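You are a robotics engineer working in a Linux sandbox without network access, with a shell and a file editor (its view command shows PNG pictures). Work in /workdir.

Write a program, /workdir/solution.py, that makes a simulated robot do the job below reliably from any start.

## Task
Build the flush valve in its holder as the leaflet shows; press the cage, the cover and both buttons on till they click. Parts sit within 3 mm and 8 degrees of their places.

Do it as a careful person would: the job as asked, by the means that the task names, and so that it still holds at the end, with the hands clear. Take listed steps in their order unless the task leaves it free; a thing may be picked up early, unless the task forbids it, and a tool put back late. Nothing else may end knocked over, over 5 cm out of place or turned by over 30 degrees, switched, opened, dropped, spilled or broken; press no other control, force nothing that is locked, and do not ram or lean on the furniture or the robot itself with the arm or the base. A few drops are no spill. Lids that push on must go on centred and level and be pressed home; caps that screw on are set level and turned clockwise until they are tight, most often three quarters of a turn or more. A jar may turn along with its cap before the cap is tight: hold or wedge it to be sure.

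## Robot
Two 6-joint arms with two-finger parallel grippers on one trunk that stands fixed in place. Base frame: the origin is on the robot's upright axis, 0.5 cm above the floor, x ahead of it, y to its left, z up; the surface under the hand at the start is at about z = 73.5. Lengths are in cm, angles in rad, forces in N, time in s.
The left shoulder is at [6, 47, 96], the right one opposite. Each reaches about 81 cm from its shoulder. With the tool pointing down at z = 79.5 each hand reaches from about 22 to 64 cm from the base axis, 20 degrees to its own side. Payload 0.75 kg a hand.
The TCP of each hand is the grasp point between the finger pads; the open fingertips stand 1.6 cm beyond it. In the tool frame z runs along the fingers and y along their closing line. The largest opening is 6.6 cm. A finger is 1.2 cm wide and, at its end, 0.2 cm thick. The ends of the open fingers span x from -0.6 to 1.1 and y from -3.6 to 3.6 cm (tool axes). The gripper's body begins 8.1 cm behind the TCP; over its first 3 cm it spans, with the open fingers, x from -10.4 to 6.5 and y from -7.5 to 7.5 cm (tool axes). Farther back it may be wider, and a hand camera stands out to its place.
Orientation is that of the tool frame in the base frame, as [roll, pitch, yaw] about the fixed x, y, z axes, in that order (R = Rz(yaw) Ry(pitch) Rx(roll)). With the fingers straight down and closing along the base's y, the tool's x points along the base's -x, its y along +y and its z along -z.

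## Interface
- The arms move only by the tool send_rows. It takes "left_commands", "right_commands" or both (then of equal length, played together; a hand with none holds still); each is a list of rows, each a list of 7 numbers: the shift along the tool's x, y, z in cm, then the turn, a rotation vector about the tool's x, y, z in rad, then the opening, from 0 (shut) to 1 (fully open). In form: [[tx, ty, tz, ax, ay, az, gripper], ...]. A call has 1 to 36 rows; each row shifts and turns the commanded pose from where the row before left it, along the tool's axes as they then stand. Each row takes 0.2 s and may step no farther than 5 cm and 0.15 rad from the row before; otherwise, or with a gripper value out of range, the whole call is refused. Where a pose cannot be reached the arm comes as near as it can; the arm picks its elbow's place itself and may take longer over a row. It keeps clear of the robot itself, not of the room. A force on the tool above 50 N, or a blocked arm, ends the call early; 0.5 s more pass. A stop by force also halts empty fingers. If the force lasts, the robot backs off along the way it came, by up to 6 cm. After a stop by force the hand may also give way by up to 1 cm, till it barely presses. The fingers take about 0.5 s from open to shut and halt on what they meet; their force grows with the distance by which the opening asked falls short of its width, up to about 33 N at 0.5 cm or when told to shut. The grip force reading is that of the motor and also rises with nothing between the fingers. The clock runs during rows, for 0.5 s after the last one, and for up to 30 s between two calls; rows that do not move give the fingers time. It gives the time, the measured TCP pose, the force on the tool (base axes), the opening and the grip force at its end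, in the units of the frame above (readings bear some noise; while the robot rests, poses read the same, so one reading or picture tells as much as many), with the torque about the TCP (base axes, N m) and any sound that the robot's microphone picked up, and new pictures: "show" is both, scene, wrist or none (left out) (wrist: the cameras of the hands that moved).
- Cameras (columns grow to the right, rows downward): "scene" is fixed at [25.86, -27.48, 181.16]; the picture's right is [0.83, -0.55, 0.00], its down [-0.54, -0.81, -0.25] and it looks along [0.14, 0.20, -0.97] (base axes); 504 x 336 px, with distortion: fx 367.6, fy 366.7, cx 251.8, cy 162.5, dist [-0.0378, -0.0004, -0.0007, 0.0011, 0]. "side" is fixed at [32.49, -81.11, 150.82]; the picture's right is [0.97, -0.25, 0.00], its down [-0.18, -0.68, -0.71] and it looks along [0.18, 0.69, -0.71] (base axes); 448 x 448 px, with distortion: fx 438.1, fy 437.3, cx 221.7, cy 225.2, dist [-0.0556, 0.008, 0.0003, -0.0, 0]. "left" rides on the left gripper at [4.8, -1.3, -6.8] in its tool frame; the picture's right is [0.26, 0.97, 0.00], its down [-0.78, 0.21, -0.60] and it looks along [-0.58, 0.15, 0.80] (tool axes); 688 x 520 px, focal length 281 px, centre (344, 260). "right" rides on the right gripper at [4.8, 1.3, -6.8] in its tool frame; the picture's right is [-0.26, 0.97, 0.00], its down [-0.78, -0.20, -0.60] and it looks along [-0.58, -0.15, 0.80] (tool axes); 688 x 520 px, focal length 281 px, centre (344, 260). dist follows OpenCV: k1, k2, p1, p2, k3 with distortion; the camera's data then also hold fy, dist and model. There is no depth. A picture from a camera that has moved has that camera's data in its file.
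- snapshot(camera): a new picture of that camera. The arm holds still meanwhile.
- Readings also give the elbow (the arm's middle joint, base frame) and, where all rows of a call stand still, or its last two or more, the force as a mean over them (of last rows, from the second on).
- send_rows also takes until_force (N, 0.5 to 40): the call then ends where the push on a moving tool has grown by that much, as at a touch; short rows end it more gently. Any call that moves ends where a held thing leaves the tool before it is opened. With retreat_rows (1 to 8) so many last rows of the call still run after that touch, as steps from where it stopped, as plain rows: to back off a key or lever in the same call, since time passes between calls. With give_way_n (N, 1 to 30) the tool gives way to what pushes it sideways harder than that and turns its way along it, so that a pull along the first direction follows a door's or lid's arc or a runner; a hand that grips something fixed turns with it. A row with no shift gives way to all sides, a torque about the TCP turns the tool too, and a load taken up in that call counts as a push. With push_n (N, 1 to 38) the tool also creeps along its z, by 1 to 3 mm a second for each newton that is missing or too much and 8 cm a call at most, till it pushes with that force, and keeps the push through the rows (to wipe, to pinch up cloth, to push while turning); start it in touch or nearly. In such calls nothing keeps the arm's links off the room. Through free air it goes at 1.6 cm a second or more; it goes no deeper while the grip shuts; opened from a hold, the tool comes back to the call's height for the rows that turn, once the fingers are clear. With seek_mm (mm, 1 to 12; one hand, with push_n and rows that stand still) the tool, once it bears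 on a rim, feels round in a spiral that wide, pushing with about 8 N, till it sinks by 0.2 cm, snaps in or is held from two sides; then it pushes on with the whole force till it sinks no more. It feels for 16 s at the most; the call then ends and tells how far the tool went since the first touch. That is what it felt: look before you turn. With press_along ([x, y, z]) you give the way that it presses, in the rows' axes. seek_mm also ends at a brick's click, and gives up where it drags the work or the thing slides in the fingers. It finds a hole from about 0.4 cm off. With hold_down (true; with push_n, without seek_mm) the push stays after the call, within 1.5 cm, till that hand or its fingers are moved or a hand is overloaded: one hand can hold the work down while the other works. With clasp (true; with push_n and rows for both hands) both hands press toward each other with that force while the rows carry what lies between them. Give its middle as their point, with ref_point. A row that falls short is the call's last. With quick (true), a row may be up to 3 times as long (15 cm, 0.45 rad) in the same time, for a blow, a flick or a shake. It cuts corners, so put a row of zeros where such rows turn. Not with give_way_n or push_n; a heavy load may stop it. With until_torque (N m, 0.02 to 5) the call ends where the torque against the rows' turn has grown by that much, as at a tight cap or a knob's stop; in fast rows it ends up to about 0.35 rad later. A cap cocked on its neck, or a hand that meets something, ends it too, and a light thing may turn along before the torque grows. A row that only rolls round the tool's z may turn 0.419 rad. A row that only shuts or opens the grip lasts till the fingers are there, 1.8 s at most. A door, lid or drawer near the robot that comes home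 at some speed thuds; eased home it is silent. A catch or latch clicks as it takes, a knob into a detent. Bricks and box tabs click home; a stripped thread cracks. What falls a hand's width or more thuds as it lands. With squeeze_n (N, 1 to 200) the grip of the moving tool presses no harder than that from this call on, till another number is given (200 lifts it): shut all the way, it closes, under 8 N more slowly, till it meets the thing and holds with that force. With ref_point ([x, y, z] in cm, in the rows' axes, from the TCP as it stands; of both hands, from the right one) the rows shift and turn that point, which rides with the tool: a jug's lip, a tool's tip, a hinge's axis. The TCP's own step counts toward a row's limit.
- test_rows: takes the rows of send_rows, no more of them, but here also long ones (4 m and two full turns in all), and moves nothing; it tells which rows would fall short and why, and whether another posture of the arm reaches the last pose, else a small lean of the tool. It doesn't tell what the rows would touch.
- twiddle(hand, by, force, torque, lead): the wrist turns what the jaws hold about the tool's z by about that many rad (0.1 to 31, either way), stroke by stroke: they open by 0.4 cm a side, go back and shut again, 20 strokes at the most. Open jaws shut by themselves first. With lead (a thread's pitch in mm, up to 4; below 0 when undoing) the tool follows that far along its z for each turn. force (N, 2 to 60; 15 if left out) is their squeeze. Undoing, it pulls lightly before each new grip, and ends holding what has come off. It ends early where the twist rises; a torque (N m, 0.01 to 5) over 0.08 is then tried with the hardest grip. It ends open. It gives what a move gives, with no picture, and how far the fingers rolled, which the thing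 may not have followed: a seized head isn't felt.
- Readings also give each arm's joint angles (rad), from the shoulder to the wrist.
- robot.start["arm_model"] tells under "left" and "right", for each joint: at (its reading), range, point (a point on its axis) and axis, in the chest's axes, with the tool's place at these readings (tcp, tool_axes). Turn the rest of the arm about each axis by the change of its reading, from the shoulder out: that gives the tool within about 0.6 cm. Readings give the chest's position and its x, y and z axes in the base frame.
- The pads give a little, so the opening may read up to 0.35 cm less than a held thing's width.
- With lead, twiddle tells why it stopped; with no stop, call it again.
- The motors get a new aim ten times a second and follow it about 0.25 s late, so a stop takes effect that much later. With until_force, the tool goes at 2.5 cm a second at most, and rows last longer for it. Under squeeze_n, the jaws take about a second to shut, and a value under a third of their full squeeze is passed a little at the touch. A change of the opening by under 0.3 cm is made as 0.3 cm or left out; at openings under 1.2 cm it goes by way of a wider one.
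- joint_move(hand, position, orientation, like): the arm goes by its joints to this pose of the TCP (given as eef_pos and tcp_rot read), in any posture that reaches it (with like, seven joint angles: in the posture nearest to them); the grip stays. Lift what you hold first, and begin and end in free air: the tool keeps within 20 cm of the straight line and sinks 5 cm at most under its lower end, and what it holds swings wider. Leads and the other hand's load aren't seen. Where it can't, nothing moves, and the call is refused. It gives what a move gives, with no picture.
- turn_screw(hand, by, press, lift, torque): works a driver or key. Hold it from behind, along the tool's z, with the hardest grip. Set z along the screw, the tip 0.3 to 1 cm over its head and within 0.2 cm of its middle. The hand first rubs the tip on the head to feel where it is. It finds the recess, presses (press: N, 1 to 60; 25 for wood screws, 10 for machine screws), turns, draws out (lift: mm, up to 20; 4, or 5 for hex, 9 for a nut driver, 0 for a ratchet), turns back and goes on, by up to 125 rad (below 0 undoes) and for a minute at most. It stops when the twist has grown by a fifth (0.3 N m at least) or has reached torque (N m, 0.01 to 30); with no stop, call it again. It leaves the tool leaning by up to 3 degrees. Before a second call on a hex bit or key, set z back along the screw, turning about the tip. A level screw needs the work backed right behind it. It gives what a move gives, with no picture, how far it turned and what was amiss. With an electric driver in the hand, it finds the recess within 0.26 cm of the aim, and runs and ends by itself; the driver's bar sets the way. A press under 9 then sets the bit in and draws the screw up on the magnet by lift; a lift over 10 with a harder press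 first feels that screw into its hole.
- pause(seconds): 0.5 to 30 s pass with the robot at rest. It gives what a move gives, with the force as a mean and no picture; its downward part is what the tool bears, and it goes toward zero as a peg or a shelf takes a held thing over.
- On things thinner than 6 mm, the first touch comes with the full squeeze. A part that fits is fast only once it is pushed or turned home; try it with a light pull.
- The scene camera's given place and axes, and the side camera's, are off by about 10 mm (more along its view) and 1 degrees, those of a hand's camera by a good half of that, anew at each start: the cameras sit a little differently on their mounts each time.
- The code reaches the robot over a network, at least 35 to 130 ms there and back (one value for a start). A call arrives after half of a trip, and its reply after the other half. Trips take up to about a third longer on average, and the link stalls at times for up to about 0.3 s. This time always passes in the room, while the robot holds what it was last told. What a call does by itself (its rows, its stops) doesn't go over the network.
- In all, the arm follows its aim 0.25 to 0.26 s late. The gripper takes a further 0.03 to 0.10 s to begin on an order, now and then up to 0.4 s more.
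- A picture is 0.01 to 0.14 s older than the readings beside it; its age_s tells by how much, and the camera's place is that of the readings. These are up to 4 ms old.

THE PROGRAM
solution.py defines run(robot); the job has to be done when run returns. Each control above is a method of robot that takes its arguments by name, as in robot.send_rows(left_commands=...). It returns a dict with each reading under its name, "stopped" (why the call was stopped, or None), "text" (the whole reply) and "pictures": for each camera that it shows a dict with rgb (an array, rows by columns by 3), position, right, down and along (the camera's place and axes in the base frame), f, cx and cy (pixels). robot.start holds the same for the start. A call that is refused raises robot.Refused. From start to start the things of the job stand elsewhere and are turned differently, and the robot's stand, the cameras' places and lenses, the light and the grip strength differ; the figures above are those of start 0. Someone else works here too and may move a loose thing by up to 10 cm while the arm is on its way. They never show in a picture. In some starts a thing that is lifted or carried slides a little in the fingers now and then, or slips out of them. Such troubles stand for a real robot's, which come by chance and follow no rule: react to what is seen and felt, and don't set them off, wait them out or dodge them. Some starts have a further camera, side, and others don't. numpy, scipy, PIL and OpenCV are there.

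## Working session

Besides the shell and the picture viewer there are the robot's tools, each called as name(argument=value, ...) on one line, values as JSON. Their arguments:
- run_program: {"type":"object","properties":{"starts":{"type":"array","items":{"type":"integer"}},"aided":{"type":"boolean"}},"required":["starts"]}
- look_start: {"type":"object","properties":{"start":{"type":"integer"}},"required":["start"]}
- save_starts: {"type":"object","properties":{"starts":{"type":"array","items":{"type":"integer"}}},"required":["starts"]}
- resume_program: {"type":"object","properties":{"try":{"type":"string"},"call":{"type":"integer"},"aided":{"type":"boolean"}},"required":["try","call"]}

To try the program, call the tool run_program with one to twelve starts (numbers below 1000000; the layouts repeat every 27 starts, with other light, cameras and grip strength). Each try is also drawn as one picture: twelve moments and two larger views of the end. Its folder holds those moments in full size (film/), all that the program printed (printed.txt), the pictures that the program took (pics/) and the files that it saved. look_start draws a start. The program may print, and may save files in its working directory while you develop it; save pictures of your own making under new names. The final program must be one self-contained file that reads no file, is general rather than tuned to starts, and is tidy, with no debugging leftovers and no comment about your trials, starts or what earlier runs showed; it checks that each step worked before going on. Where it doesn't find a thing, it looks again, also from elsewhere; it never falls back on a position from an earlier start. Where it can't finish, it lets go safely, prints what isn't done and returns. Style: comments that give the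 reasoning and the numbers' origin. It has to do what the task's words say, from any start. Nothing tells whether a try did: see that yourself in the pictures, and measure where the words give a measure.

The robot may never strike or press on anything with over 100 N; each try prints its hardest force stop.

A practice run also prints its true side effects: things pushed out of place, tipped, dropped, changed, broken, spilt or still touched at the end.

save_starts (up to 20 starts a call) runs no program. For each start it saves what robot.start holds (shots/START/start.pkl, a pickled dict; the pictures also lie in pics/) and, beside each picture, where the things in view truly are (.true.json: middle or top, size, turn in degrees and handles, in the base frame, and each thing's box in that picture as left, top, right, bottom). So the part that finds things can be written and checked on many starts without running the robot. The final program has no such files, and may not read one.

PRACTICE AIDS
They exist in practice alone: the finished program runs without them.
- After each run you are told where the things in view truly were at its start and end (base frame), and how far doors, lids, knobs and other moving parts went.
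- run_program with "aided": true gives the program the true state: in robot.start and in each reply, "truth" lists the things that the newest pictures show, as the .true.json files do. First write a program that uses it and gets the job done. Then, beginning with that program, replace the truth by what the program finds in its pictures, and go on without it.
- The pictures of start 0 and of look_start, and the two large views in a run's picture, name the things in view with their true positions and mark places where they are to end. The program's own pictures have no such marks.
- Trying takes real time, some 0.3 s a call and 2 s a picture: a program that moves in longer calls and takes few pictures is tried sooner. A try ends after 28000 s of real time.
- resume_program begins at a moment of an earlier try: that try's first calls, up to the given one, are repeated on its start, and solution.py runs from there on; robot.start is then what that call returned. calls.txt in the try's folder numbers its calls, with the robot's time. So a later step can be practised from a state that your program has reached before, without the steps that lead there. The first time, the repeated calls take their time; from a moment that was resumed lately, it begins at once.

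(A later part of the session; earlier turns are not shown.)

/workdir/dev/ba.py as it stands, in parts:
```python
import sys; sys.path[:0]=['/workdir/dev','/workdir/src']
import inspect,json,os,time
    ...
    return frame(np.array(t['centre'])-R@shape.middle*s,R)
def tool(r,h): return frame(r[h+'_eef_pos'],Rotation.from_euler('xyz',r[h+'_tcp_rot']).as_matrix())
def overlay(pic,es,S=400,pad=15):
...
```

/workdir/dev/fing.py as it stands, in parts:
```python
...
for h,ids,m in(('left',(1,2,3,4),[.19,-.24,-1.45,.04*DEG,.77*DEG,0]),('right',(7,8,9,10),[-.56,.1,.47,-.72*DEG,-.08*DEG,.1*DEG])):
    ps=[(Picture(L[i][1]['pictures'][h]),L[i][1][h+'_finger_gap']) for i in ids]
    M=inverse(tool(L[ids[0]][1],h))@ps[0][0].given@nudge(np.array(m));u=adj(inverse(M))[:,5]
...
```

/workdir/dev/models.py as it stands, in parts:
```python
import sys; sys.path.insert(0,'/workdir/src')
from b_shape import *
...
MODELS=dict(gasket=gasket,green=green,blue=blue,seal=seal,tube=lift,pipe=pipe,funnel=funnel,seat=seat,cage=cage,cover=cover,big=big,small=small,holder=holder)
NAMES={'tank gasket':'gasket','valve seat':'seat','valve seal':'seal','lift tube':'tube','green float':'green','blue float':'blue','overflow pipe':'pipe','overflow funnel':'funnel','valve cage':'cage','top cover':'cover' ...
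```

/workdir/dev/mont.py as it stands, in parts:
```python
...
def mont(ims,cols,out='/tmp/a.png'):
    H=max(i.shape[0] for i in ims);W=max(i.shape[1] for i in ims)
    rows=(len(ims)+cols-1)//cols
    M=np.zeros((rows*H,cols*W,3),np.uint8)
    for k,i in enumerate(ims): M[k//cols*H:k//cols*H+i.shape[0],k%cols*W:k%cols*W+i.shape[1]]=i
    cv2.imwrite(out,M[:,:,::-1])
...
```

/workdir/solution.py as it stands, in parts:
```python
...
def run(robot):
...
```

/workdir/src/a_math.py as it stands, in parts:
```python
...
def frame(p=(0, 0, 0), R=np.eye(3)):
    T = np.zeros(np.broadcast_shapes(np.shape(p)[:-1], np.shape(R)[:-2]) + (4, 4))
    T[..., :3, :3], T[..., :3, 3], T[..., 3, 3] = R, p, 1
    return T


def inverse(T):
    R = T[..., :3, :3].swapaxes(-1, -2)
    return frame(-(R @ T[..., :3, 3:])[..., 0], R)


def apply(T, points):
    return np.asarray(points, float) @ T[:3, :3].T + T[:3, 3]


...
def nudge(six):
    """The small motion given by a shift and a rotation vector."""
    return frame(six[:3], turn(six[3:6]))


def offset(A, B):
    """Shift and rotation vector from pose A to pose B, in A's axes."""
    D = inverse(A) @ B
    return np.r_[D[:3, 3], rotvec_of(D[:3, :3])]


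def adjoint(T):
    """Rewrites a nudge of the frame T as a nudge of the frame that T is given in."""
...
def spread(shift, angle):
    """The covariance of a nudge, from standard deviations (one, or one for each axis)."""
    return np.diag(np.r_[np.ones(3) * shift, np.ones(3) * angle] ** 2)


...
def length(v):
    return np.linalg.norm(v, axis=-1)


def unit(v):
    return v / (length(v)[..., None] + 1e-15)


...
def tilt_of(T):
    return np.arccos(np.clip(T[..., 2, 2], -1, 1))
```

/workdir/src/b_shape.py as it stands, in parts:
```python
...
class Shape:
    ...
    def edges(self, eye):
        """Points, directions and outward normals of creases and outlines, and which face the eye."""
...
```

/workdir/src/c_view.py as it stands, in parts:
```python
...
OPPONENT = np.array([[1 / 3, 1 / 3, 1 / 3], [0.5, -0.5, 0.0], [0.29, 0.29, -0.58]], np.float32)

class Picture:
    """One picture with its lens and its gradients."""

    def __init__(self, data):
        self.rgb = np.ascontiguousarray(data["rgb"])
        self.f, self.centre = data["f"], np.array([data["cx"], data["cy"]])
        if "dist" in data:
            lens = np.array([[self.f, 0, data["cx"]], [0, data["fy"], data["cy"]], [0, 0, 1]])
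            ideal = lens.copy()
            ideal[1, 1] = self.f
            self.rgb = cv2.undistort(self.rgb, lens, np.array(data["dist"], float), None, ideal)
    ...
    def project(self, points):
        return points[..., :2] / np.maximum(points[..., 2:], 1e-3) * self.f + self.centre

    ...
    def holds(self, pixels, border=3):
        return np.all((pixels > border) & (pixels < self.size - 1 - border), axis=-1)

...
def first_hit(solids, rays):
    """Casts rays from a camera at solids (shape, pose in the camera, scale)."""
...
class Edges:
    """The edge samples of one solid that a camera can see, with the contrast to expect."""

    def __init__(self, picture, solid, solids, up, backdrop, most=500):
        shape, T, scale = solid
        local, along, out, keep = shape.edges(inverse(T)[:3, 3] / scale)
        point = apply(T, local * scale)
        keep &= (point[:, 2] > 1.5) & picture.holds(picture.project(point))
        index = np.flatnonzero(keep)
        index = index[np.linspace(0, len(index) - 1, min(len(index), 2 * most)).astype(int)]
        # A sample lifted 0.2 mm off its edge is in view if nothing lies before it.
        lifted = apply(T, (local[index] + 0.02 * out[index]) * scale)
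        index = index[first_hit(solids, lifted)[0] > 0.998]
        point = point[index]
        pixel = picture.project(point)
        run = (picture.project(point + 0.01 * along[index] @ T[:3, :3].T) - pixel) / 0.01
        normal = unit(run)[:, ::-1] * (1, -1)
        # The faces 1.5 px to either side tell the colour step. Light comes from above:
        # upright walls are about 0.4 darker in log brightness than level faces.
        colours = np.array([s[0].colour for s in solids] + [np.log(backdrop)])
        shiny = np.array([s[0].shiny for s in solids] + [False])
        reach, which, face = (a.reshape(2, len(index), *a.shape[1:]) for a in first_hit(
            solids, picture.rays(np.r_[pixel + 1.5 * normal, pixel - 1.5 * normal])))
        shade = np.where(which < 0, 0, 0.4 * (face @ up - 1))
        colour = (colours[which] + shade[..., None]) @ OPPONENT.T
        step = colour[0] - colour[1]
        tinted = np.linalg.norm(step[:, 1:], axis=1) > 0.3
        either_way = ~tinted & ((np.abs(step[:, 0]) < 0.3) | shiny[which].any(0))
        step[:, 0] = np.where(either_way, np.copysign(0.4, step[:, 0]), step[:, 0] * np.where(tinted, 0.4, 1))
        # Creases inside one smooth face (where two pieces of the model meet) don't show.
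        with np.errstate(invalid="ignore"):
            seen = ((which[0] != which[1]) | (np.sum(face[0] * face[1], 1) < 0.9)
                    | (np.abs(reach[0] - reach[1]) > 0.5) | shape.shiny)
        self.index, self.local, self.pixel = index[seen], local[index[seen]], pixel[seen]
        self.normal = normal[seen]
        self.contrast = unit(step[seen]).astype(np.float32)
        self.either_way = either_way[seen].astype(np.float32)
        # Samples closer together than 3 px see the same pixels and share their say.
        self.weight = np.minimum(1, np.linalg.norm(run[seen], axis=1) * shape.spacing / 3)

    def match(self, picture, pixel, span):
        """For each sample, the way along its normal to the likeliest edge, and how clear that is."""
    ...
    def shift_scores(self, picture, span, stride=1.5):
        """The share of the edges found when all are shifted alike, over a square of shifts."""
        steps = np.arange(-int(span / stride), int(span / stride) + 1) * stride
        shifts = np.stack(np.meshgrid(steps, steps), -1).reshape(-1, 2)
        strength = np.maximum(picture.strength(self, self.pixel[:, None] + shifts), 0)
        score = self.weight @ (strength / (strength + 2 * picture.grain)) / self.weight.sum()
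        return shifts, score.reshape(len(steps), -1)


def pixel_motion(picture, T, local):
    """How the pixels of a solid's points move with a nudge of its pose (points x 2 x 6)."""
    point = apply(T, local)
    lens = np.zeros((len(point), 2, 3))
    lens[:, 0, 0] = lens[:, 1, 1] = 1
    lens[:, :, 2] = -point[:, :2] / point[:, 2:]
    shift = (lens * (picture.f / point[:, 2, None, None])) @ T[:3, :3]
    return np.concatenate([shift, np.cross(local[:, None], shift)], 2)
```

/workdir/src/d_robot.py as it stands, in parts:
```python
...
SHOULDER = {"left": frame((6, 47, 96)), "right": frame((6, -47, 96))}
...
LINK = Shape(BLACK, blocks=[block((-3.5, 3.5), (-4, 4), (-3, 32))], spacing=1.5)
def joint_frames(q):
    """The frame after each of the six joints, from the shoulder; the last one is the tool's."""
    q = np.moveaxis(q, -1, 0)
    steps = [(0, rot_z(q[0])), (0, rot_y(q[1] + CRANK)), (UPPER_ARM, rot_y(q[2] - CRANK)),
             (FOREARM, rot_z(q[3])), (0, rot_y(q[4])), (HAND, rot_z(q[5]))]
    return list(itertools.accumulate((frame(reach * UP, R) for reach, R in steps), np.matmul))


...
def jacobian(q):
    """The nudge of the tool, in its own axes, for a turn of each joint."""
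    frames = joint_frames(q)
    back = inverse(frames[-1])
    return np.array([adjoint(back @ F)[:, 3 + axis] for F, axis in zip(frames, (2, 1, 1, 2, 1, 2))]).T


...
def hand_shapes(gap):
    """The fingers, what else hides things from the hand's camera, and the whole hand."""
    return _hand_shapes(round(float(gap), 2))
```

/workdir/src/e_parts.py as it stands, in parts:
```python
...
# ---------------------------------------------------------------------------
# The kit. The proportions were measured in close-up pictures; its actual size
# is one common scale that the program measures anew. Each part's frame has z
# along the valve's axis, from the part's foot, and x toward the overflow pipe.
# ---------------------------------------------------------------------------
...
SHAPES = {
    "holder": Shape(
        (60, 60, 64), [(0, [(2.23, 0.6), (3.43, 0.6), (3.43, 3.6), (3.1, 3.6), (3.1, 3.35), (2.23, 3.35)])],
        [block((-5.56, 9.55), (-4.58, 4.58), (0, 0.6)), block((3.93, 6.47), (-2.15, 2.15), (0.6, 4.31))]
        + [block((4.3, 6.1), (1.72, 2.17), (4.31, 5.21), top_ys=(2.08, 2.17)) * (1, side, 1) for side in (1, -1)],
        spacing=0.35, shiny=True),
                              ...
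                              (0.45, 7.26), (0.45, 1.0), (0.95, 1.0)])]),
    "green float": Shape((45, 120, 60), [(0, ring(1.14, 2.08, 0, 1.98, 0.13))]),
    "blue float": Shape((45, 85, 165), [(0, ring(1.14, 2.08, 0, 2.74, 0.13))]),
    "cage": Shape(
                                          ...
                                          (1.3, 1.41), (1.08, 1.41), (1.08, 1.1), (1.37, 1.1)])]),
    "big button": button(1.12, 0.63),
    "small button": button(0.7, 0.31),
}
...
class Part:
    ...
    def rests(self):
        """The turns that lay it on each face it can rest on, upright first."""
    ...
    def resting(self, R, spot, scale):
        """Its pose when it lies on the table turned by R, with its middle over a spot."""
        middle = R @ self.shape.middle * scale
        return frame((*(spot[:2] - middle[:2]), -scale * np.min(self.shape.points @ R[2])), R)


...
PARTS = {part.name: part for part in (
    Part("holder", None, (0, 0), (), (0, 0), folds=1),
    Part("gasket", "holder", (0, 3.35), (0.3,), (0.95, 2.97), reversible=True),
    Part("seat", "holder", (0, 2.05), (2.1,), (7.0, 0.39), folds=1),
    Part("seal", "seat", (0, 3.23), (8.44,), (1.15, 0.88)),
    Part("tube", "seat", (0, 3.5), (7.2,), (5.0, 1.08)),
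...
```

```bash
cd /workdir && python3 - <<'E'
s=open('src/c_view.py').read()
s=s[:s.index('def pixel_motion')]
s=s.replace("np.linalg.norm(step[:, 1:], axis=1)","length(step[:, 1:])").replace("np.linalg.norm(run[seen], axis=1)","length(run[seen])")
s+='''def pixel_motion(picture, T, local):
    """How the pixels of a solid's points move with a nudge of its pose (points x 2 x 6)."""
    point = apply(T, local)
    lens = np.zeros((len(point), 2, 3))
    lens[:, 0, 0] = lens[:, 1, 1] = 1
    lens[:, :, 2] = -point[:, :2] / point[:, 2:]
    shift = (lens * (picture.f / point[:, 2, None, None])) @ T[:3, :3]
    return np.concatenate([shift, np.cross(local[:, None], shift)], 2)


class Fit:
    """Lays a solid's edges on those in a picture.

    The seven unknowns are a nudge of its pose and a change of its scale; prior is their
    covariance. amount tells how much edge is in view, support which share of it was found.
    """

    def __init__(self, picture, solid, others, up, prior, step=np.zeros(7)):
        self.picture, self.solid, self.others, self.up = picture, solid, others, up
        self.step, self.support, self.surprise = step, 0.0, 0.0
        if not self._trace():
            return
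        # The model is good to about 0.1 mm and 0.2 degrees, and blur fattens or thins
        # an outline by some 0.3 px, which looks like a change of scale.
        self.slack = np.diag(np.r_[[0.01] * 3, [0.2 * DEG] * 3, 0.002 + 0.3 / self.edges.pixel.std(0).sum()] ** 2)
        prior = prior + self.slack
        stiffness = np.linalg.inv(prior)
        span = self._shift(prior)
        rounds = 4 + int(3 * np.log(span / 2))
        for k, span in enumerate(np.maximum(span * 0.72 ** np.arange(rounds), 2)):
            if k % 3 == 1 and not self._trace():
                return
            pixel, motion = self._pixels()
            way, clear = self.edges.match(picture, pixel, span)
            J = np.einsum("ij,ijk->ik", self.edges.normal, motion)
            # A match is trusted to a third of the span that was searched, strays less.
            weight = clear * self.edges.weight / ((span / 3) ** 2 + way ** 2)
            self.information = J.T @ (J * weight[:, None])
            self.step = self.step + np.linalg.solve(self.information + stiffness,
                                                    J.T @ (weight * way) - stiffness @ self.step)
        say = self.edges.weight * (1 - 0.5 * self.edges.either_way)
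        self.support = say @ (np.sqrt(clear) * np.exp(-(way / 1.3) ** 2)) / say.sum()
        self.pull = stiffness @ self.step
        self.surprise = np.sqrt(self.step @ self.pull)

    @property
    def placed(self):
        shape, T, scale = self.solid
        return shape, T @ nudge(self.step), scale + self.step[6]

    @property
    def merit(self):
        return self.support - 0.004 * self.surprise ** 2

    def _trace(self):
        self.edges = Edges(self.picture, self.placed, [self.placed] + self.others, self.up)
        self.amount = self.edges.weight.sum()
        return self.amount > 12

    def _pixels(self):
        _, T, scale = self.placed
        local = self.edges.local
        motion = pixel_motion(self.picture, T, local * scale)
        return (self.picture.project(apply(T, local * scale)),
                np.concatenate([motion, motion[..., :3] @ local[..., None]], 2))

    def _shift(self, prior):
        """Slides the whole outline to where it fits best; gives the span that is left to search."""
        motion = self._pixels()[1]
        mean = motion.mean(0)
        doubt = mean @ prior @ mean.T + np.eye(2)
        span = min(3 * np.sqrt(doubt.diagonal().max()), 45)
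        if span > 4:
            shifts, score = self.edges.shift_scores(self.picture, span)
            score -= 0.005 * np.sum(shifts @ np.linalg.inv(doubt) * shifts, 1)
            gain = prior @ mean.T @ np.linalg.inv(doubt)
            self.step = self.step + gain @ shifts[score.argmax()]
            prior = prior - gain @ mean @ prior
        J = np.einsum("ij,ijk->ik", self.edges.normal, motion)
        return np.clip(2.5 * np.sqrt(np.mean(np.sum(J @ prior * J, 1))), 2.5, 50)
'''
s=s.replace("def __init__(self, picture, solid, solids, up, backdrop, most=500):","def __init__(self, picture, solid, solids, up, most=400):")
s=s.replace("np.log(backdrop)","np.log(BACKDROP)")
s=s.replace("return shifts, score.reshape(len(steps), -1)","return shifts, score")
s=s.replace("\n\nclass Picture:","# The kind of colour that lies behind an outline; only the sense of the step to it is used.\nBACKDROP = (120, 102, 86)\n\n\nclass Picture:",1)
open('src/c_view.py','w').write(s)
E
cat > src/f_world.py <<'E'
from e_parts import *  #DEV


# ---------------------------------------------------------------------------
# What is believed about the room: one Kalman filter over the arms' errors, the
# cameras' mounts, the kit's scale and every part's pose. Its frame is the base
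# frame lowered onto the table top.
# ---------------------------------------------------------------------------
# What is left of a tool's error once its arm's constant errors are known.
PLAY = spread(0.05, 0.15 * DEG)


class World:
    """Named poses, each given in its parent's frame, and named numbers, with one covariance."""

    def __init__(self):
        self.value, self.parent, self.slot = {}, {}, {}
        self.joints, self.gap = {}, {}
        self.cov = np.zeros((0, 0))
        self.put("scale", np.ones(1), np.eye(1) * 0.04 ** 2)
        # The description puts the table at about 73.5, give or take a centimetre or so.
        self.put("robot", frame(-73.5 * UP), spread((0, 0, 1.2), 0))
        for side, shoulder in SHOULDER.items():
            self.put(side + " shoulder", shoulder, spread(0.2, 0.3 * DEG), "robot")
            self.put(side + " offsets", np.zeros(6), spread(0.5 * DEG, 2.5 * DEG))
            self.put(side, frame(), PLAY, side + " shoulder")

    @property
    def scale(self):
        return self.value["scale"][0]

    @property
    def things(self):
        return [name for name in PARTS if name in self.value]

    def put(self, name, value, cov, parent=None):
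        """Sets an unknown afresh, forgetting what was known of it."""
        if name not in self.slot:
            self.slot[name] = slice(len(self.cov), len(self.cov) + len(cov))
            self.cov = np.pad(self.cov, (0, len(cov)))
        self.value[name], self.parent[name] = value, parent
        self.loosen(name, cov, keep=0)

    def loosen(self, name, cov, keep=1.0):
        slot = self.slot[name]
        self.cov[slot] *= keep
        self.cov[:, slot] *= keep
        self.cov[slot, slot] += cov

    def read_arm(self, side, q, gap):
        """Takes new readings; the play is a new one once the joints have turned by some 15 degrees."""
        keep = np.exp(-length(q - self.joints.get(side, q)) / 0.25)
        self.value[side] = nudge(keep * offset(frame(), self.value[side]))
        self.loosen(side, (1 - keep ** 2) * PLAY, keep)
        self.joints[side], self.gap[side] = q, gap

    def locate(self, name):
        """A frame's pose, and how it is nudged by a change of each unknown."""
        if name is None:
            return frame(), np.zeros((6, len(self.cov)))
        T, J = self.locate(self.parent[name])
        if name in SHOULDER:
            q = self.joints[name] + self.value[name + " offsets"]
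            T, J = T @ tool_at(q), adjoint(inverse(tool_at(q))) @ J
            J[:, self.slot[name + " offsets"]] += jacobian(q)
        J = adjoint(inverse(self.value[name])) @ J
        J[:, self.slot[name]] += np.eye(6)
        return T @ self.value[name], J

    def pose(self, name):
        return self.locate(name)[0]

    def hand_over(self, name, parent):
        """Lets a thing ride on another parent from now on, where it is."""
        (T, J), (P, K) = self.locate(name), self.locate(parent)
        self.value[name], self.parent[name] = inverse(P) @ T, parent
        change = np.eye(len(self.cov))
        change[self.slot[name]] = J - adjoint(inverse(T) @ P) @ K
        self.cov = change @ self.cov @ change.T

    def seen_from(self, camera, name):
        """A thing's pose in a camera, and how a Fit's seven unknowns depend on those of the filter."""
        (T, J), (C, K) = self.locate(name), self.locate(camera)
        J = np.r_[J - adjoint(inverse(T) @ C) @ K, np.zeros((1, len(self.cov)))]
        J[6, self.slot["scale"]] = name not in SHOULDER
        return inverse(C) @ T, J

    def learn(self, J, fit):
        reach = self.cov @ J.T
        change = reach @ fit.pull
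        self.cov -= reach @ np.linalg.solve(np.eye(7) + fit.information @ (J @ reach + fit.slack),
                                            fit.information) @ reach.T
        self.cov = (self.cov + self.cov.T) / 2
        for name, value in self.value.items():
            step = change[self.slot[name]]
            self.value[name] = value @ nudge(step) if value.ndim == 2 else value + step

    def tool_at(self, side, q):
        """Where the tool truly is when the joints read q."""
        return self.pose(side + " shoulder") @ tool_at(q + self.value[side + " offsets"]) @ self.value[side]

    def joints_for(self, side, T):
        """What the joints read when the tool truly is at T."""
        T = inverse(self.pose(side + " shoulder")) @ T @ inverse(self.value[side])
        return joints_for(T) - self.value[side + " offsets"]

    def solids(self):
        """Everything that can hide something, by name: shape, pose and scale."""
        found = {name: (SHAPES[name], self.pose(name), self.scale) for name in self.things}
        for side, q in self.joints.items():
            fingers, rest, _ = hand_shapes(self.gap[side])
            links = self.pose(side + " shoulder") @ np.array(joint_frames(q))
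            found.update({side: (fingers, self.pose(side), 1), side + " hand": (rest, self.pose(side), 1),
                          side + " upper arm": (LINK, links[1], 1), side + " forearm": (LINK, links[2], 1)})
        return found
E
cat > src/g_sight.py <<'E'
from f_world import *  #DEV


# ---------------------------------------------------------------------------
# Reading a picture: following what is known, and recognising what is not.
# ---------------------------------------------------------------------------
def resting_spread(part, T, shift, angle):
    """The doubt about a part on the table: it may be shifted, turned or rolled, but it touches."""
    A = adjoint(inverse(T) @ frame(apply(T, part.shape.middle)))
    rolls = part.folds in (0, 4)
    return A @ spread((shift, shift, 0.02), (0.004, 0.004, angle)) @ A.T + spread(0, UP * angle * rolls)


class Sight:
    """What one picture adds to the world."""

    def __init__(self, world, picture, camera):
        self.world, self.picture, self.camera = world, picture, camera
        self.seen = {}

    def solids(self, without=()):
        back = inverse(self.world.pose(self.camera))
        return [(shape, back @ T, scale) for name, (shape, T, scale) in self.world.solids().items()
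                if name not in without]

    def fit(self, name, shape, others, step=np.zeros(7)):
        world = self.world
        T, J = world.seen_from(self.camera, name)
        # Only what lies near the line of sight can hide it or stand behind it.
        line = apply(T, shape.middle)
        others = [(s, P, scale) for s, P, scale in others
                  if length(np.cross(apply(P, s.middle), unit(line)))
                  < s.radius + 2 + 1.3 * shape.radius * length(apply(P, s.middle)) / length(line)]
        solid = shape, T, 1 if name in SHOULDER else world.scale
        return Fit(self.picture, solid, others, world.pose(self.camera)[2, :3], J @ world.cov @ J.T, step)

    def accept(self, name, fit):
        self.world.learn(self.world.seen_from(self.camera, name)[1], fit)
        self.seen[name] = fit

    def follow(self, name, steps=(np.zeros(7),), without=()):
        """Refines a known pose, starting from each of some guesses. Gives the best fit, taken or not."""
        shape = SHAPES.get(name) or hand_shapes(self.world.gap[name])[0]
        others = self.solids((name, *without))
        fit = max((self.fit(name, shape, others, step) for step in steps), key=lambda f: f.merit)
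        # An outline laid on the wrong edges finds less than this share of its own.
        if fit.merit > 0.4:
            self.accept(name, fit)
        return fit

    @functools.cached_property
    def ground(self):
        """The rays of every second pixel, where they meet the table's plane, and which do so in reach."""
        C = self.world.pose(self.camera)
        columns, rows = np.meshgrid(*(np.arange(0, n, 2) for n in self.picture.size))
        rays = self.picture.rays(np.c_[columns.ravel(), rows.ravel()]).reshape(*rows.shape, 3)
        way = rays @ C[:3, :3].T
        spots = C[:3, 3] + way * C[2, 3] / np.maximum(-way[..., 2:], 1e-3)
        near = np.min([length(spots[..., :2] - T[:2, 3]) for T in SHOULDER.values()], 0) < 85
        return rays, spots, near & (length(spots - C[:3, 3]) < 70) & (spots[..., 0] > 10)

    @functools.cached_property
    def colours(self):
        """For every second pixel: log colour, the table's colour there, and whether the robot hides it."""
        rays, spots, near = self.ground
        robot = first_hit(self.solids(PARTS), rays.reshape(-1, 3))[1].reshape(near.shape) >= 0
        robot = cv2.dilate(robot.astype(np.uint8), np.ones((5, 5))) > 0
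        image = np.log(cv2.GaussianBlur(self.picture.rgb.astype(np.float32), (0, 0), 1)[::2, ::2] + 8) @ OPPONENT.T
        # Most of what is in reach is bare table; its shade drifts slowly over the picture.
        usable = near & ~robot
        middle = usable & (np.abs(spots[..., 0] - 45) < 22)
        table = np.zeros_like(image) + np.median(image[middle if middle.any() else ~robot], 0)
        for tolerance in (0.07, 0.05, 0.04):
            step = image - table
            bare = (usable & (length(step[..., 1:]) < tolerance) & (np.abs(step[..., 0]) < 0.35)).astype(np.float32)
            table += (cv2.GaussianBlur(step * bare[..., None], (0, 0), 10)
                      / (cv2.GaussianBlur(bare, (0, 0), 10)[..., None] + 0.01))
        return image, table, robot

    @functools.cached_property
    def covered(self):
        """Which pixels aren't bare table. A shadow darkens the table but keeps its hue."""
        image, table, _ = self.colours
        step = image - table
        return (length(step[..., 1:]) > 0.075) | (step[..., 0] > 0.3) | (step[..., 0] < -0.8)

    def blobs(self, known):
        """The patches that are neither table, robot nor one of the known things; the largest first."""
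        rays, spots, near = self.ground
        others = self.solids([name for name in self.world.solids() if name not in known])
        hidden = (first_hit(others, rays.reshape(-1, 3))[1] >= 0).reshape(near.shape)
        hidden = self.colours[2] | (cv2.dilate(hidden.astype(np.uint8), np.ones((3, 3))) > 0)
        mask = cv2.morphologyEx((self.covered & ~hidden).astype(np.uint8), cv2.MORPH_CLOSE, np.ones((2, 2)))
        count, labels = cv2.connectedComponents(mask)
        eye, found = self.world.pose(self.camera)[:3, 3], []
        for label in np.flatnonzero(np.bincount(labels.ravel())[1:] > 15) + 1:
            blob = labels == label
            # Its size square to the line of sight: from a button's end face up to the holder, in cm2.
            area = np.sum((length(spots[blob] - eye) * 2 / self.picture.f) ** 2 / length(rays[blob]) ** 3)
            if near[blob].mean() > 0.5 and 1.5 < area < 400:
                found.append((area, blob))
        return [blob for _, blob in sorted(found, key=lambda pair: -pair[0])], hidden

    def outline_match(self, part, R, blob, hidden):
        """Lays a part, turned by R, under a blob. Gives the overlap of the outlines, and the pose."""
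        C, scale = self.world.pose(self.camera), self.world.scale
        cells = np.argwhere(blob)[:, ::-1]
        # A coarse grid over the blob and as much again round it.
        half = np.ptp(cells, axis=0).max() * 0.8 + 3
        steps = np.linspace(-half, half, 32)
        grid = np.stack(np.meshgrid(steps, steps), -1).reshape(-1, 2) + (cells.min(0) + cells.max(0)) / 2
        index = tuple(np.clip(np.round(grid).astype(int), 0, np.array(blob.shape[::-1]) - 1).T[::-1])
        shown = self.picture.holds(2 * grid, 0) & ~hidden[index]
        inside, rays = blob[index] & shown, self.picture.rays(2 * grid)
        height = apply(part.resting(R, UP, scale), part.shape.middle * scale)[2]

        def spot_under(cell):
            way = C[:3, :3] @ self.picture.rays(2 * cell[None])[0]
            return C[:3, 3] + way * (height - C[2, 3]) / min(way[2], -1e-3)

        spot = target = spot_under(cells.mean(0))
        for _ in range(2):
            T = part.resting(R, spot, scale)
            hit = first_hit([(part.shape, inverse(C) @ T, scale)], rays)[1] == 0
            if not 0.4 < np.sum(hit & shown) / max(inside.sum(), 1) < 3:
                return 0.0, T
            spot = spot + target - spot_under(grid[hit & shown].mean(0))
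        # What is hidden counts half against the match.
        return np.sum(hit & inside) / (np.sum((hit & shown) | inside) + 0.5 * np.sum(hit & ~shown)), T

    def candidates(self, blob, hidden, names):
        """The likeliest parts and poses for a blob, as (score, name, pose), the best first."""
        image, table, _ = self.colours
        colour = np.r_[np.percentile((image - table)[blob][:, 0], 70), np.median(image[blob][:, 1:], 0)]
        rough = []
        for name in names:
            part = PARTS[name]
            step = colour - OPPONENT @ part.shape.colour + (np.log(BACKDROP).mean(), 0, 0)
            odd = length(step * (0.15 if part.shape.shiny else 0.4, 1, 1))
            if odd > 0.55:
                continue
            for k, rest in enumerate(part.rests[:1] if name == "holder" else part.rests):
                upright = abs(rest[2, 2]) > 0.99
                period = 2 * np.pi / ((part.folds or 18) if upright else 1 + part.reversible)
                tries = []
                for yaw in np.arange(0, period - 1e-6, 20 * DEG):
                    tries.append(self.outline_match(part, rot_z(yaw) @ rest, blob, hidden))
                    if len(tries) == 5 and not any(overlap for overlap, _ in tries):
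                        break
                # Things stand upright more often than not.
                rough += [(overlap - 0.6 * odd - 0.03 * (k > 0), name, T) for overlap, T in tries if overlap > 0.4]
        rough.sort(key=lambda entry: -entry[0])
        found, others = [], self.solids(names)
        for score, name, T in rough[:12]:
            if score > rough[0][0] - 0.25:
                self.world.put("guess", T, resting_spread(PARTS[name], T, 0.3, 12 * DEG))
                fit = self.fit("guess", SHAPES[name], others)
                found.append((0.5 * score + fit.merit, name, T @ nudge(self.world.cov[self.world.slot["guess"]]
                              @ self.world.seen_from(self.camera, "guess")[1].T @ fit.pull) if fit.support else T, score, fit))
        return sorted(found, key=lambda entry: -entry[0])
E
cat > dev/u.py <<'E'
import sys; sys.path[:0]=['/workdir/dev','/workdir/src']
import json,os,time,glob,pickle
from mont import *
from g_sight import *
np.set_printoptions(precision=2,suppress=True,linewidth=170)
NAMES={'tank gasket':'gasket','valve seat':'seat','valve seal':'seal','lift tube':'tube','green float':'green float','blue float':'blue float','overflow pipe':'pipe','overflow funnel':'funnel','valve cage':'cage','top cover':'cover','big button':'big button','small button':'small button'}
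def tool(r,h): return frame(r[h+'_eef_pos'],Rotation.from_euler('xyz',r[h+'_tcp_rot']).as_matrix())
def feed(w,r):
    for h in SHOULDER: w.read_arm(h,joints_for(inverse(SHOULDER[h])@tool(r,h)),r[h+'_finger_gap'])
def fresh(r):
    w=World();feed(w,r)
    for h in SHOULDER: w.put(h+' camera',inverse(tool(r,h))@Picture(r['pictures'][h]).given,spread((.35,.35,.7),.4*DEG),h)
    return w
def truths(s):
    tr={}
    for f in glob.glob(f'/workdir/shots/{s}/pics/*.true.json'):
        j=json.load(open(f))
        for t in (j if isinstance(j,list) else j['things']): tr[NAMES.get(t['name'],t['name'])]=t
    return tr
def overlay(rgb,Ps,S=400,pad=15,box=None):
    P=np.concatenate(Ps if box is None else box); lo=P.min(0)-pad;hi=P.max(0)+pad;c=(lo+hi)/2;k=S/(hi-lo).max()
    A=np.array([[k,0,S/2-k*c[0]],[0,k,S/2-k*c[1]]])
    im=cv2.warpAffine((255*(rgb/255)**0.7).astype(np.uint8),A,(S,S),flags=cv2.INTER_CUBIC)
    for P,col in zip(Ps,[(255,255,0),(0,255,255),(255,0,255),(0,255,0),(255,128,0)]*9):
        for p in P@A[:,:2].T+A[:,2]: cv2.circle(im,tuple((p*16).astype(int)),12,col,-1,cv2.LINE_AA,4)
    return im
E
cat > /tmp/l.py <<'E'
import sys; sys.path[:0]=['/workdir/dev']
from u import *
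ims=[]
for s in map(int,sys.argv[1:]):
    r=pickle.load(open(f'shots/{s}/start.pkl','rb'));tr=truths(s)
    w=fresh(r)
    for h in SHOULDER:
        t=time.time();si=Sight(w,Picture(r['pictures'][h]),h+' camera');f=si.follow(h)
        print(s,h,'fingers',round(f.support,2),round(f.surprise,1),round(time.time()-t,2))
        bl,hid=si.blobs([])
        im=si.picture.rgb[::2,::2].copy();im[hid]//=2
        for b in bl:
            t=time.time();c=si.candidates(b,hid,list(PARTS));spot=si.ground[1][b].mean(0)
            cv2.drawContours(im,cv2.findContours(b.astype(np.uint8),cv2.RETR_LIST,1)[0],-1,(255,255,0))
            if not c: continue
            n=min(tr,key=lambda n:length(np.array(tr[n]['centre'][:2])-apply(c[0][2],SHAPES[c[0][1]].middle)[:2]))
            print('  ',spot[:2].round(),n,'|',' '.join(f'{x[1]}:{x[0]:.2f}({x[3]:.2f},{x[4].support:.2f},{tilt_of(x[2])/DEG:.0f})' for x in [c[0]]+[y for y in c if y[1]!=c[0][1]][:1]),round(time.time()-t,1))
        ims.append(im)
mont(ims,4)
E
python3 /tmp/l.py 3 2 5 9
```

```text
3 left fingers 0.74 1.8 0.06
   [55.  8.] cage | holder:1.05(0.73,0.70,0) 1.6
   [36.  3.] seat | seat:1.14(0.75,0.78,0) cage:0.58(0.61,0.28,90) 1.5
   [18. 44.] blue float | cover:0.55(0.52,0.31,90) tube:0.50(0.46,0.27,180) 1.2
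   [66.  3.] cage | cage:1.24(0.76,0.87,90) seat:0.64(0.55,0.37,68) 1.4
   [53. 35.] tube | tube:1.18(0.66,0.85,0) cover:0.87(0.63,0.57,90) 1.3
   [59. 21.] gasket | gasket:1.15(0.49,0.91,0) 0.7
   [41. -7.] big button | big button:1.24(0.74,0.87,0) small button:0.88(0.72,0.54,90) 0.7
   [ 46. -11.] pipe | big button:1.01(0.43,0.80,90) small button:0.98(0.42,0.78,180) 0.6
3 right fingers 0.71 1.5 0.04
   [ 15. -35.] funnel | holder:0.51(0.45,0.30,0) 0.6
   [56.  3.] cage | holder:0.95(0.58,0.67,0) 1.5
   [68.  5.] cage | cage:1.09(0.71,0.74,90) seat:0.65(0.60,0.36,68) 1.6
   [37.  6.] seat | seat:1.16(0.79,0.77,0) cage:0.61(0.59,0.32,90) 1.6
   [ 53. -10.] pipe | pipe:1.09(0.61,0.79,0) seat:0.62(0.54,0.36,90) 1.5
   [ 63. -36.] cover | cover:0.96(0.64,0.65,0) tube:0.82(0.63,0.51,99) 1.3
   [ 36. -23.] funnel | blue float:0.80(0.60,0.51,0) green float:0.79(0.56,0.52,0) 1.4
   [42. -7.] big button | big button:1.20(0.81,0.79,0) small button:1.11(0.75,0.74,90) 0.8
   [68. -4.] small button | small button:1.11(0.67,0.77,0) 0.6
2 left fingers 0.65 2.2 0.05
   [36. 14.] seat | seat:1.10(0.76,0.77,0) cage:0.56(0.55,0.30,90) 1.6
   [59.  4.] blue float | blue float:1.12(0.68,0.79,0) cover:0.55(0.44,0.34,90) 1.2
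   [47.  4.] tube | tube:1.13(0.90,0.69,0) cover:0.79(0.66,0.49,90) 1.1
   [ 40. -12.] green float | green float:1.13(0.75,0.76,0) 1.1
   [52. -1.] tube | cover:0.90(0.52,0.68,90) tube:0.68(0.55,0.40,99) 1.3
   [32. -6.] gasket | gasket:1.10(0.55,0.84,0) 0.7
   [19. 35.] seat | big button:0.71(0.50,0.47,90) small button:0.64(0.47,0.41,90) 0.6
   [ 46. -13.] green float | small button:0.99(0.51,0.74,180) big button:0.84(0.45,0.62,0) 0.7
2 right fingers 0.64 2.5 0.03
   [ 50. -86.] big button | holder:0.39(0.36,0.22,0) 0.6
   [49. -7.] seal | holder:0.93(0.57,0.65,0) 1.2
   [ 58. -40.] cage | cage:1.17(0.72,0.81,90) seat:0.63(0.63,0.32,134) 1.6
   [ 52. -29.] pipe | pipe:1.02(0.49,0.79,0) tube:0.71(0.49,0.50,99) 1.2
   [57. -4.] seal | seal:1.15(0.72,0.79,0) 0.1
   [ 65. -48.] big button | big button:1.17(0.70,0.83,180) small button:0.96(0.73,0.66,180) 0.7
5 left fingers 0.7 3.8 0.04
   [46.  6.] big button | holder:1.03(0.73,0.68,0) 0.8
   [15. 46.] seat | holder:0.50(0.41,0.31,0) seat:0.35(0.31,0.20,106) 1.1
   [ 51. -19.] cage | cage:0.96(0.66,0.65,90) seat:0.58(0.57,0.30,0) 1.6
   [31. 39.] seat | seat:1.05(0.71,0.71,0) cage:0.63(0.64,0.32,90) 1.6
   [51. 30.] tube | tube:1.22(0.78,0.84,0) cover:0.78(0.70,0.43,90) 1.3
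   [39. 24.] blue float | tube:0.79(0.55,0.52,180) blue float:0.72(0.49,0.48,90) 1.4
   [56. 20.] gasket | gasket:0.88(0.30,0.73,0) 0.7
   [58.  6.] green float | green float:1.04(0.48,0.81,0) big button:0.83(0.47,0.60,0) 1.3
   [46. -6.] big button | big button:1.22(0.79,0.83,0) 0.9
   [27. -5.] cover | big button:0.66(0.37,0.48,180) 0.8
5 right fingers 0.78 1.3 0.04
   [ 16. -29.] cover | holder:0.40(0.41,0.20,0) 0.9
   [49.  3.] big button | holder:0.99(0.54,0.74,0) seat:0.57(0.56,0.29,133) 1.4
   [ 52. -17.] cage | cage:1.10(0.73,0.75,90) seat:0.52(0.51,0.27,37) 1.6
   [ 78. -15.] pipe | pipe:1.27(0.79,0.88,0) seat:0.58(0.59,0.29,68) 0.8
   [24. -2.] cover | cover:1.12(0.69,0.77,0) seat:0.59(0.62,0.28,133) 1.3
   [41. 24.] blue float | blue float:1.17(0.74,0.81,0) 0.6
   [59.  6.] green float | green float:1.19(0.69,0.85,0) 1.2
   [47. -5.] big button | big button:1.27(0.81,0.87,180) 0.9
   [66. -5.] small button | small button:1.21(0.78,0.82,0) big button:0.80(0.58,0.54,90) 0.6
9 left fingers 0.63 2.0 0.04
   [ 52. -14.] cage | cage:1.08(0.60,0.79,90) seat:0.68(0.54,0.41,37) 1.6
   [39. 19.] seat | seat:1.10(0.60,0.81,0) cover:0.81(0.53,0.55,0) 1.6
   [ 43. -12.] cover | cover:1.04(0.69,0.70,0) tube:0.69(0.55,0.44,99) 1.0
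   [ 52. -25.] pipe | pipe:1.28(0.65,0.97,0) cover:0.64(0.57,0.36,90) 1.2
   [13. 50.] seat | cover:0.56(0.61,0.27,90) tube:0.53(0.51,0.29,99) 1.2
   [62. 26.] blue float | blue float:1.27(0.75,0.90,0) 1.2
   [54. 34.] tube | tube:1.20(0.67,0.88,0) cover:0.87(0.56,0.63,90) 1.3
   [48. -1.] big button | big button:0.93(0.42,0.72,180) tube:0.74(0.56,0.47,98) 1.1
   [63. 42.] green float | green float:1.27(0.76,0.90,0) 1.2
   [59. 12.] seal | seal:1.23(0.76,0.85,0) 0.0
   [32.  4.] gasket | gasket:1.04(0.39,0.85,0) 0.4
   [42.  9.] big button | big button:1.20(0.78,0.82,90) small button:1.12(0.74,0.75,180) 0.8
9 right fingers 0.71 1.6 0.04
   [ 56. -15.] cage | cage:1.22(0.72,0.86,90) seat:0.58(0.56,0.31,37) 1.6
   [ 59. -27.] pipe | pipe:1.20(0.81,0.81,0) 0.8
   [ 46. -13.] cover | cover:1.12(0.80,0.74,0) 1.2
   [55. -5.] cage | big button:0.79(0.46,0.57,180) cover:0.69(0.49,0.45,90) 1.3
   [45.  7.] big button | big button:1.20(0.73,0.84,0) small button:1.02(0.76,0.64,90) 0.7
   [36.  2.] gasket | big button:0.60(0.30,0.46,90) 0.6
   [ 65. -11.] small button | small button:1.00(0.36,0.83,0) 0.5
   [ 53. -72.] pipe | small button:0.20(0.41,0.00,0) 0.8
```

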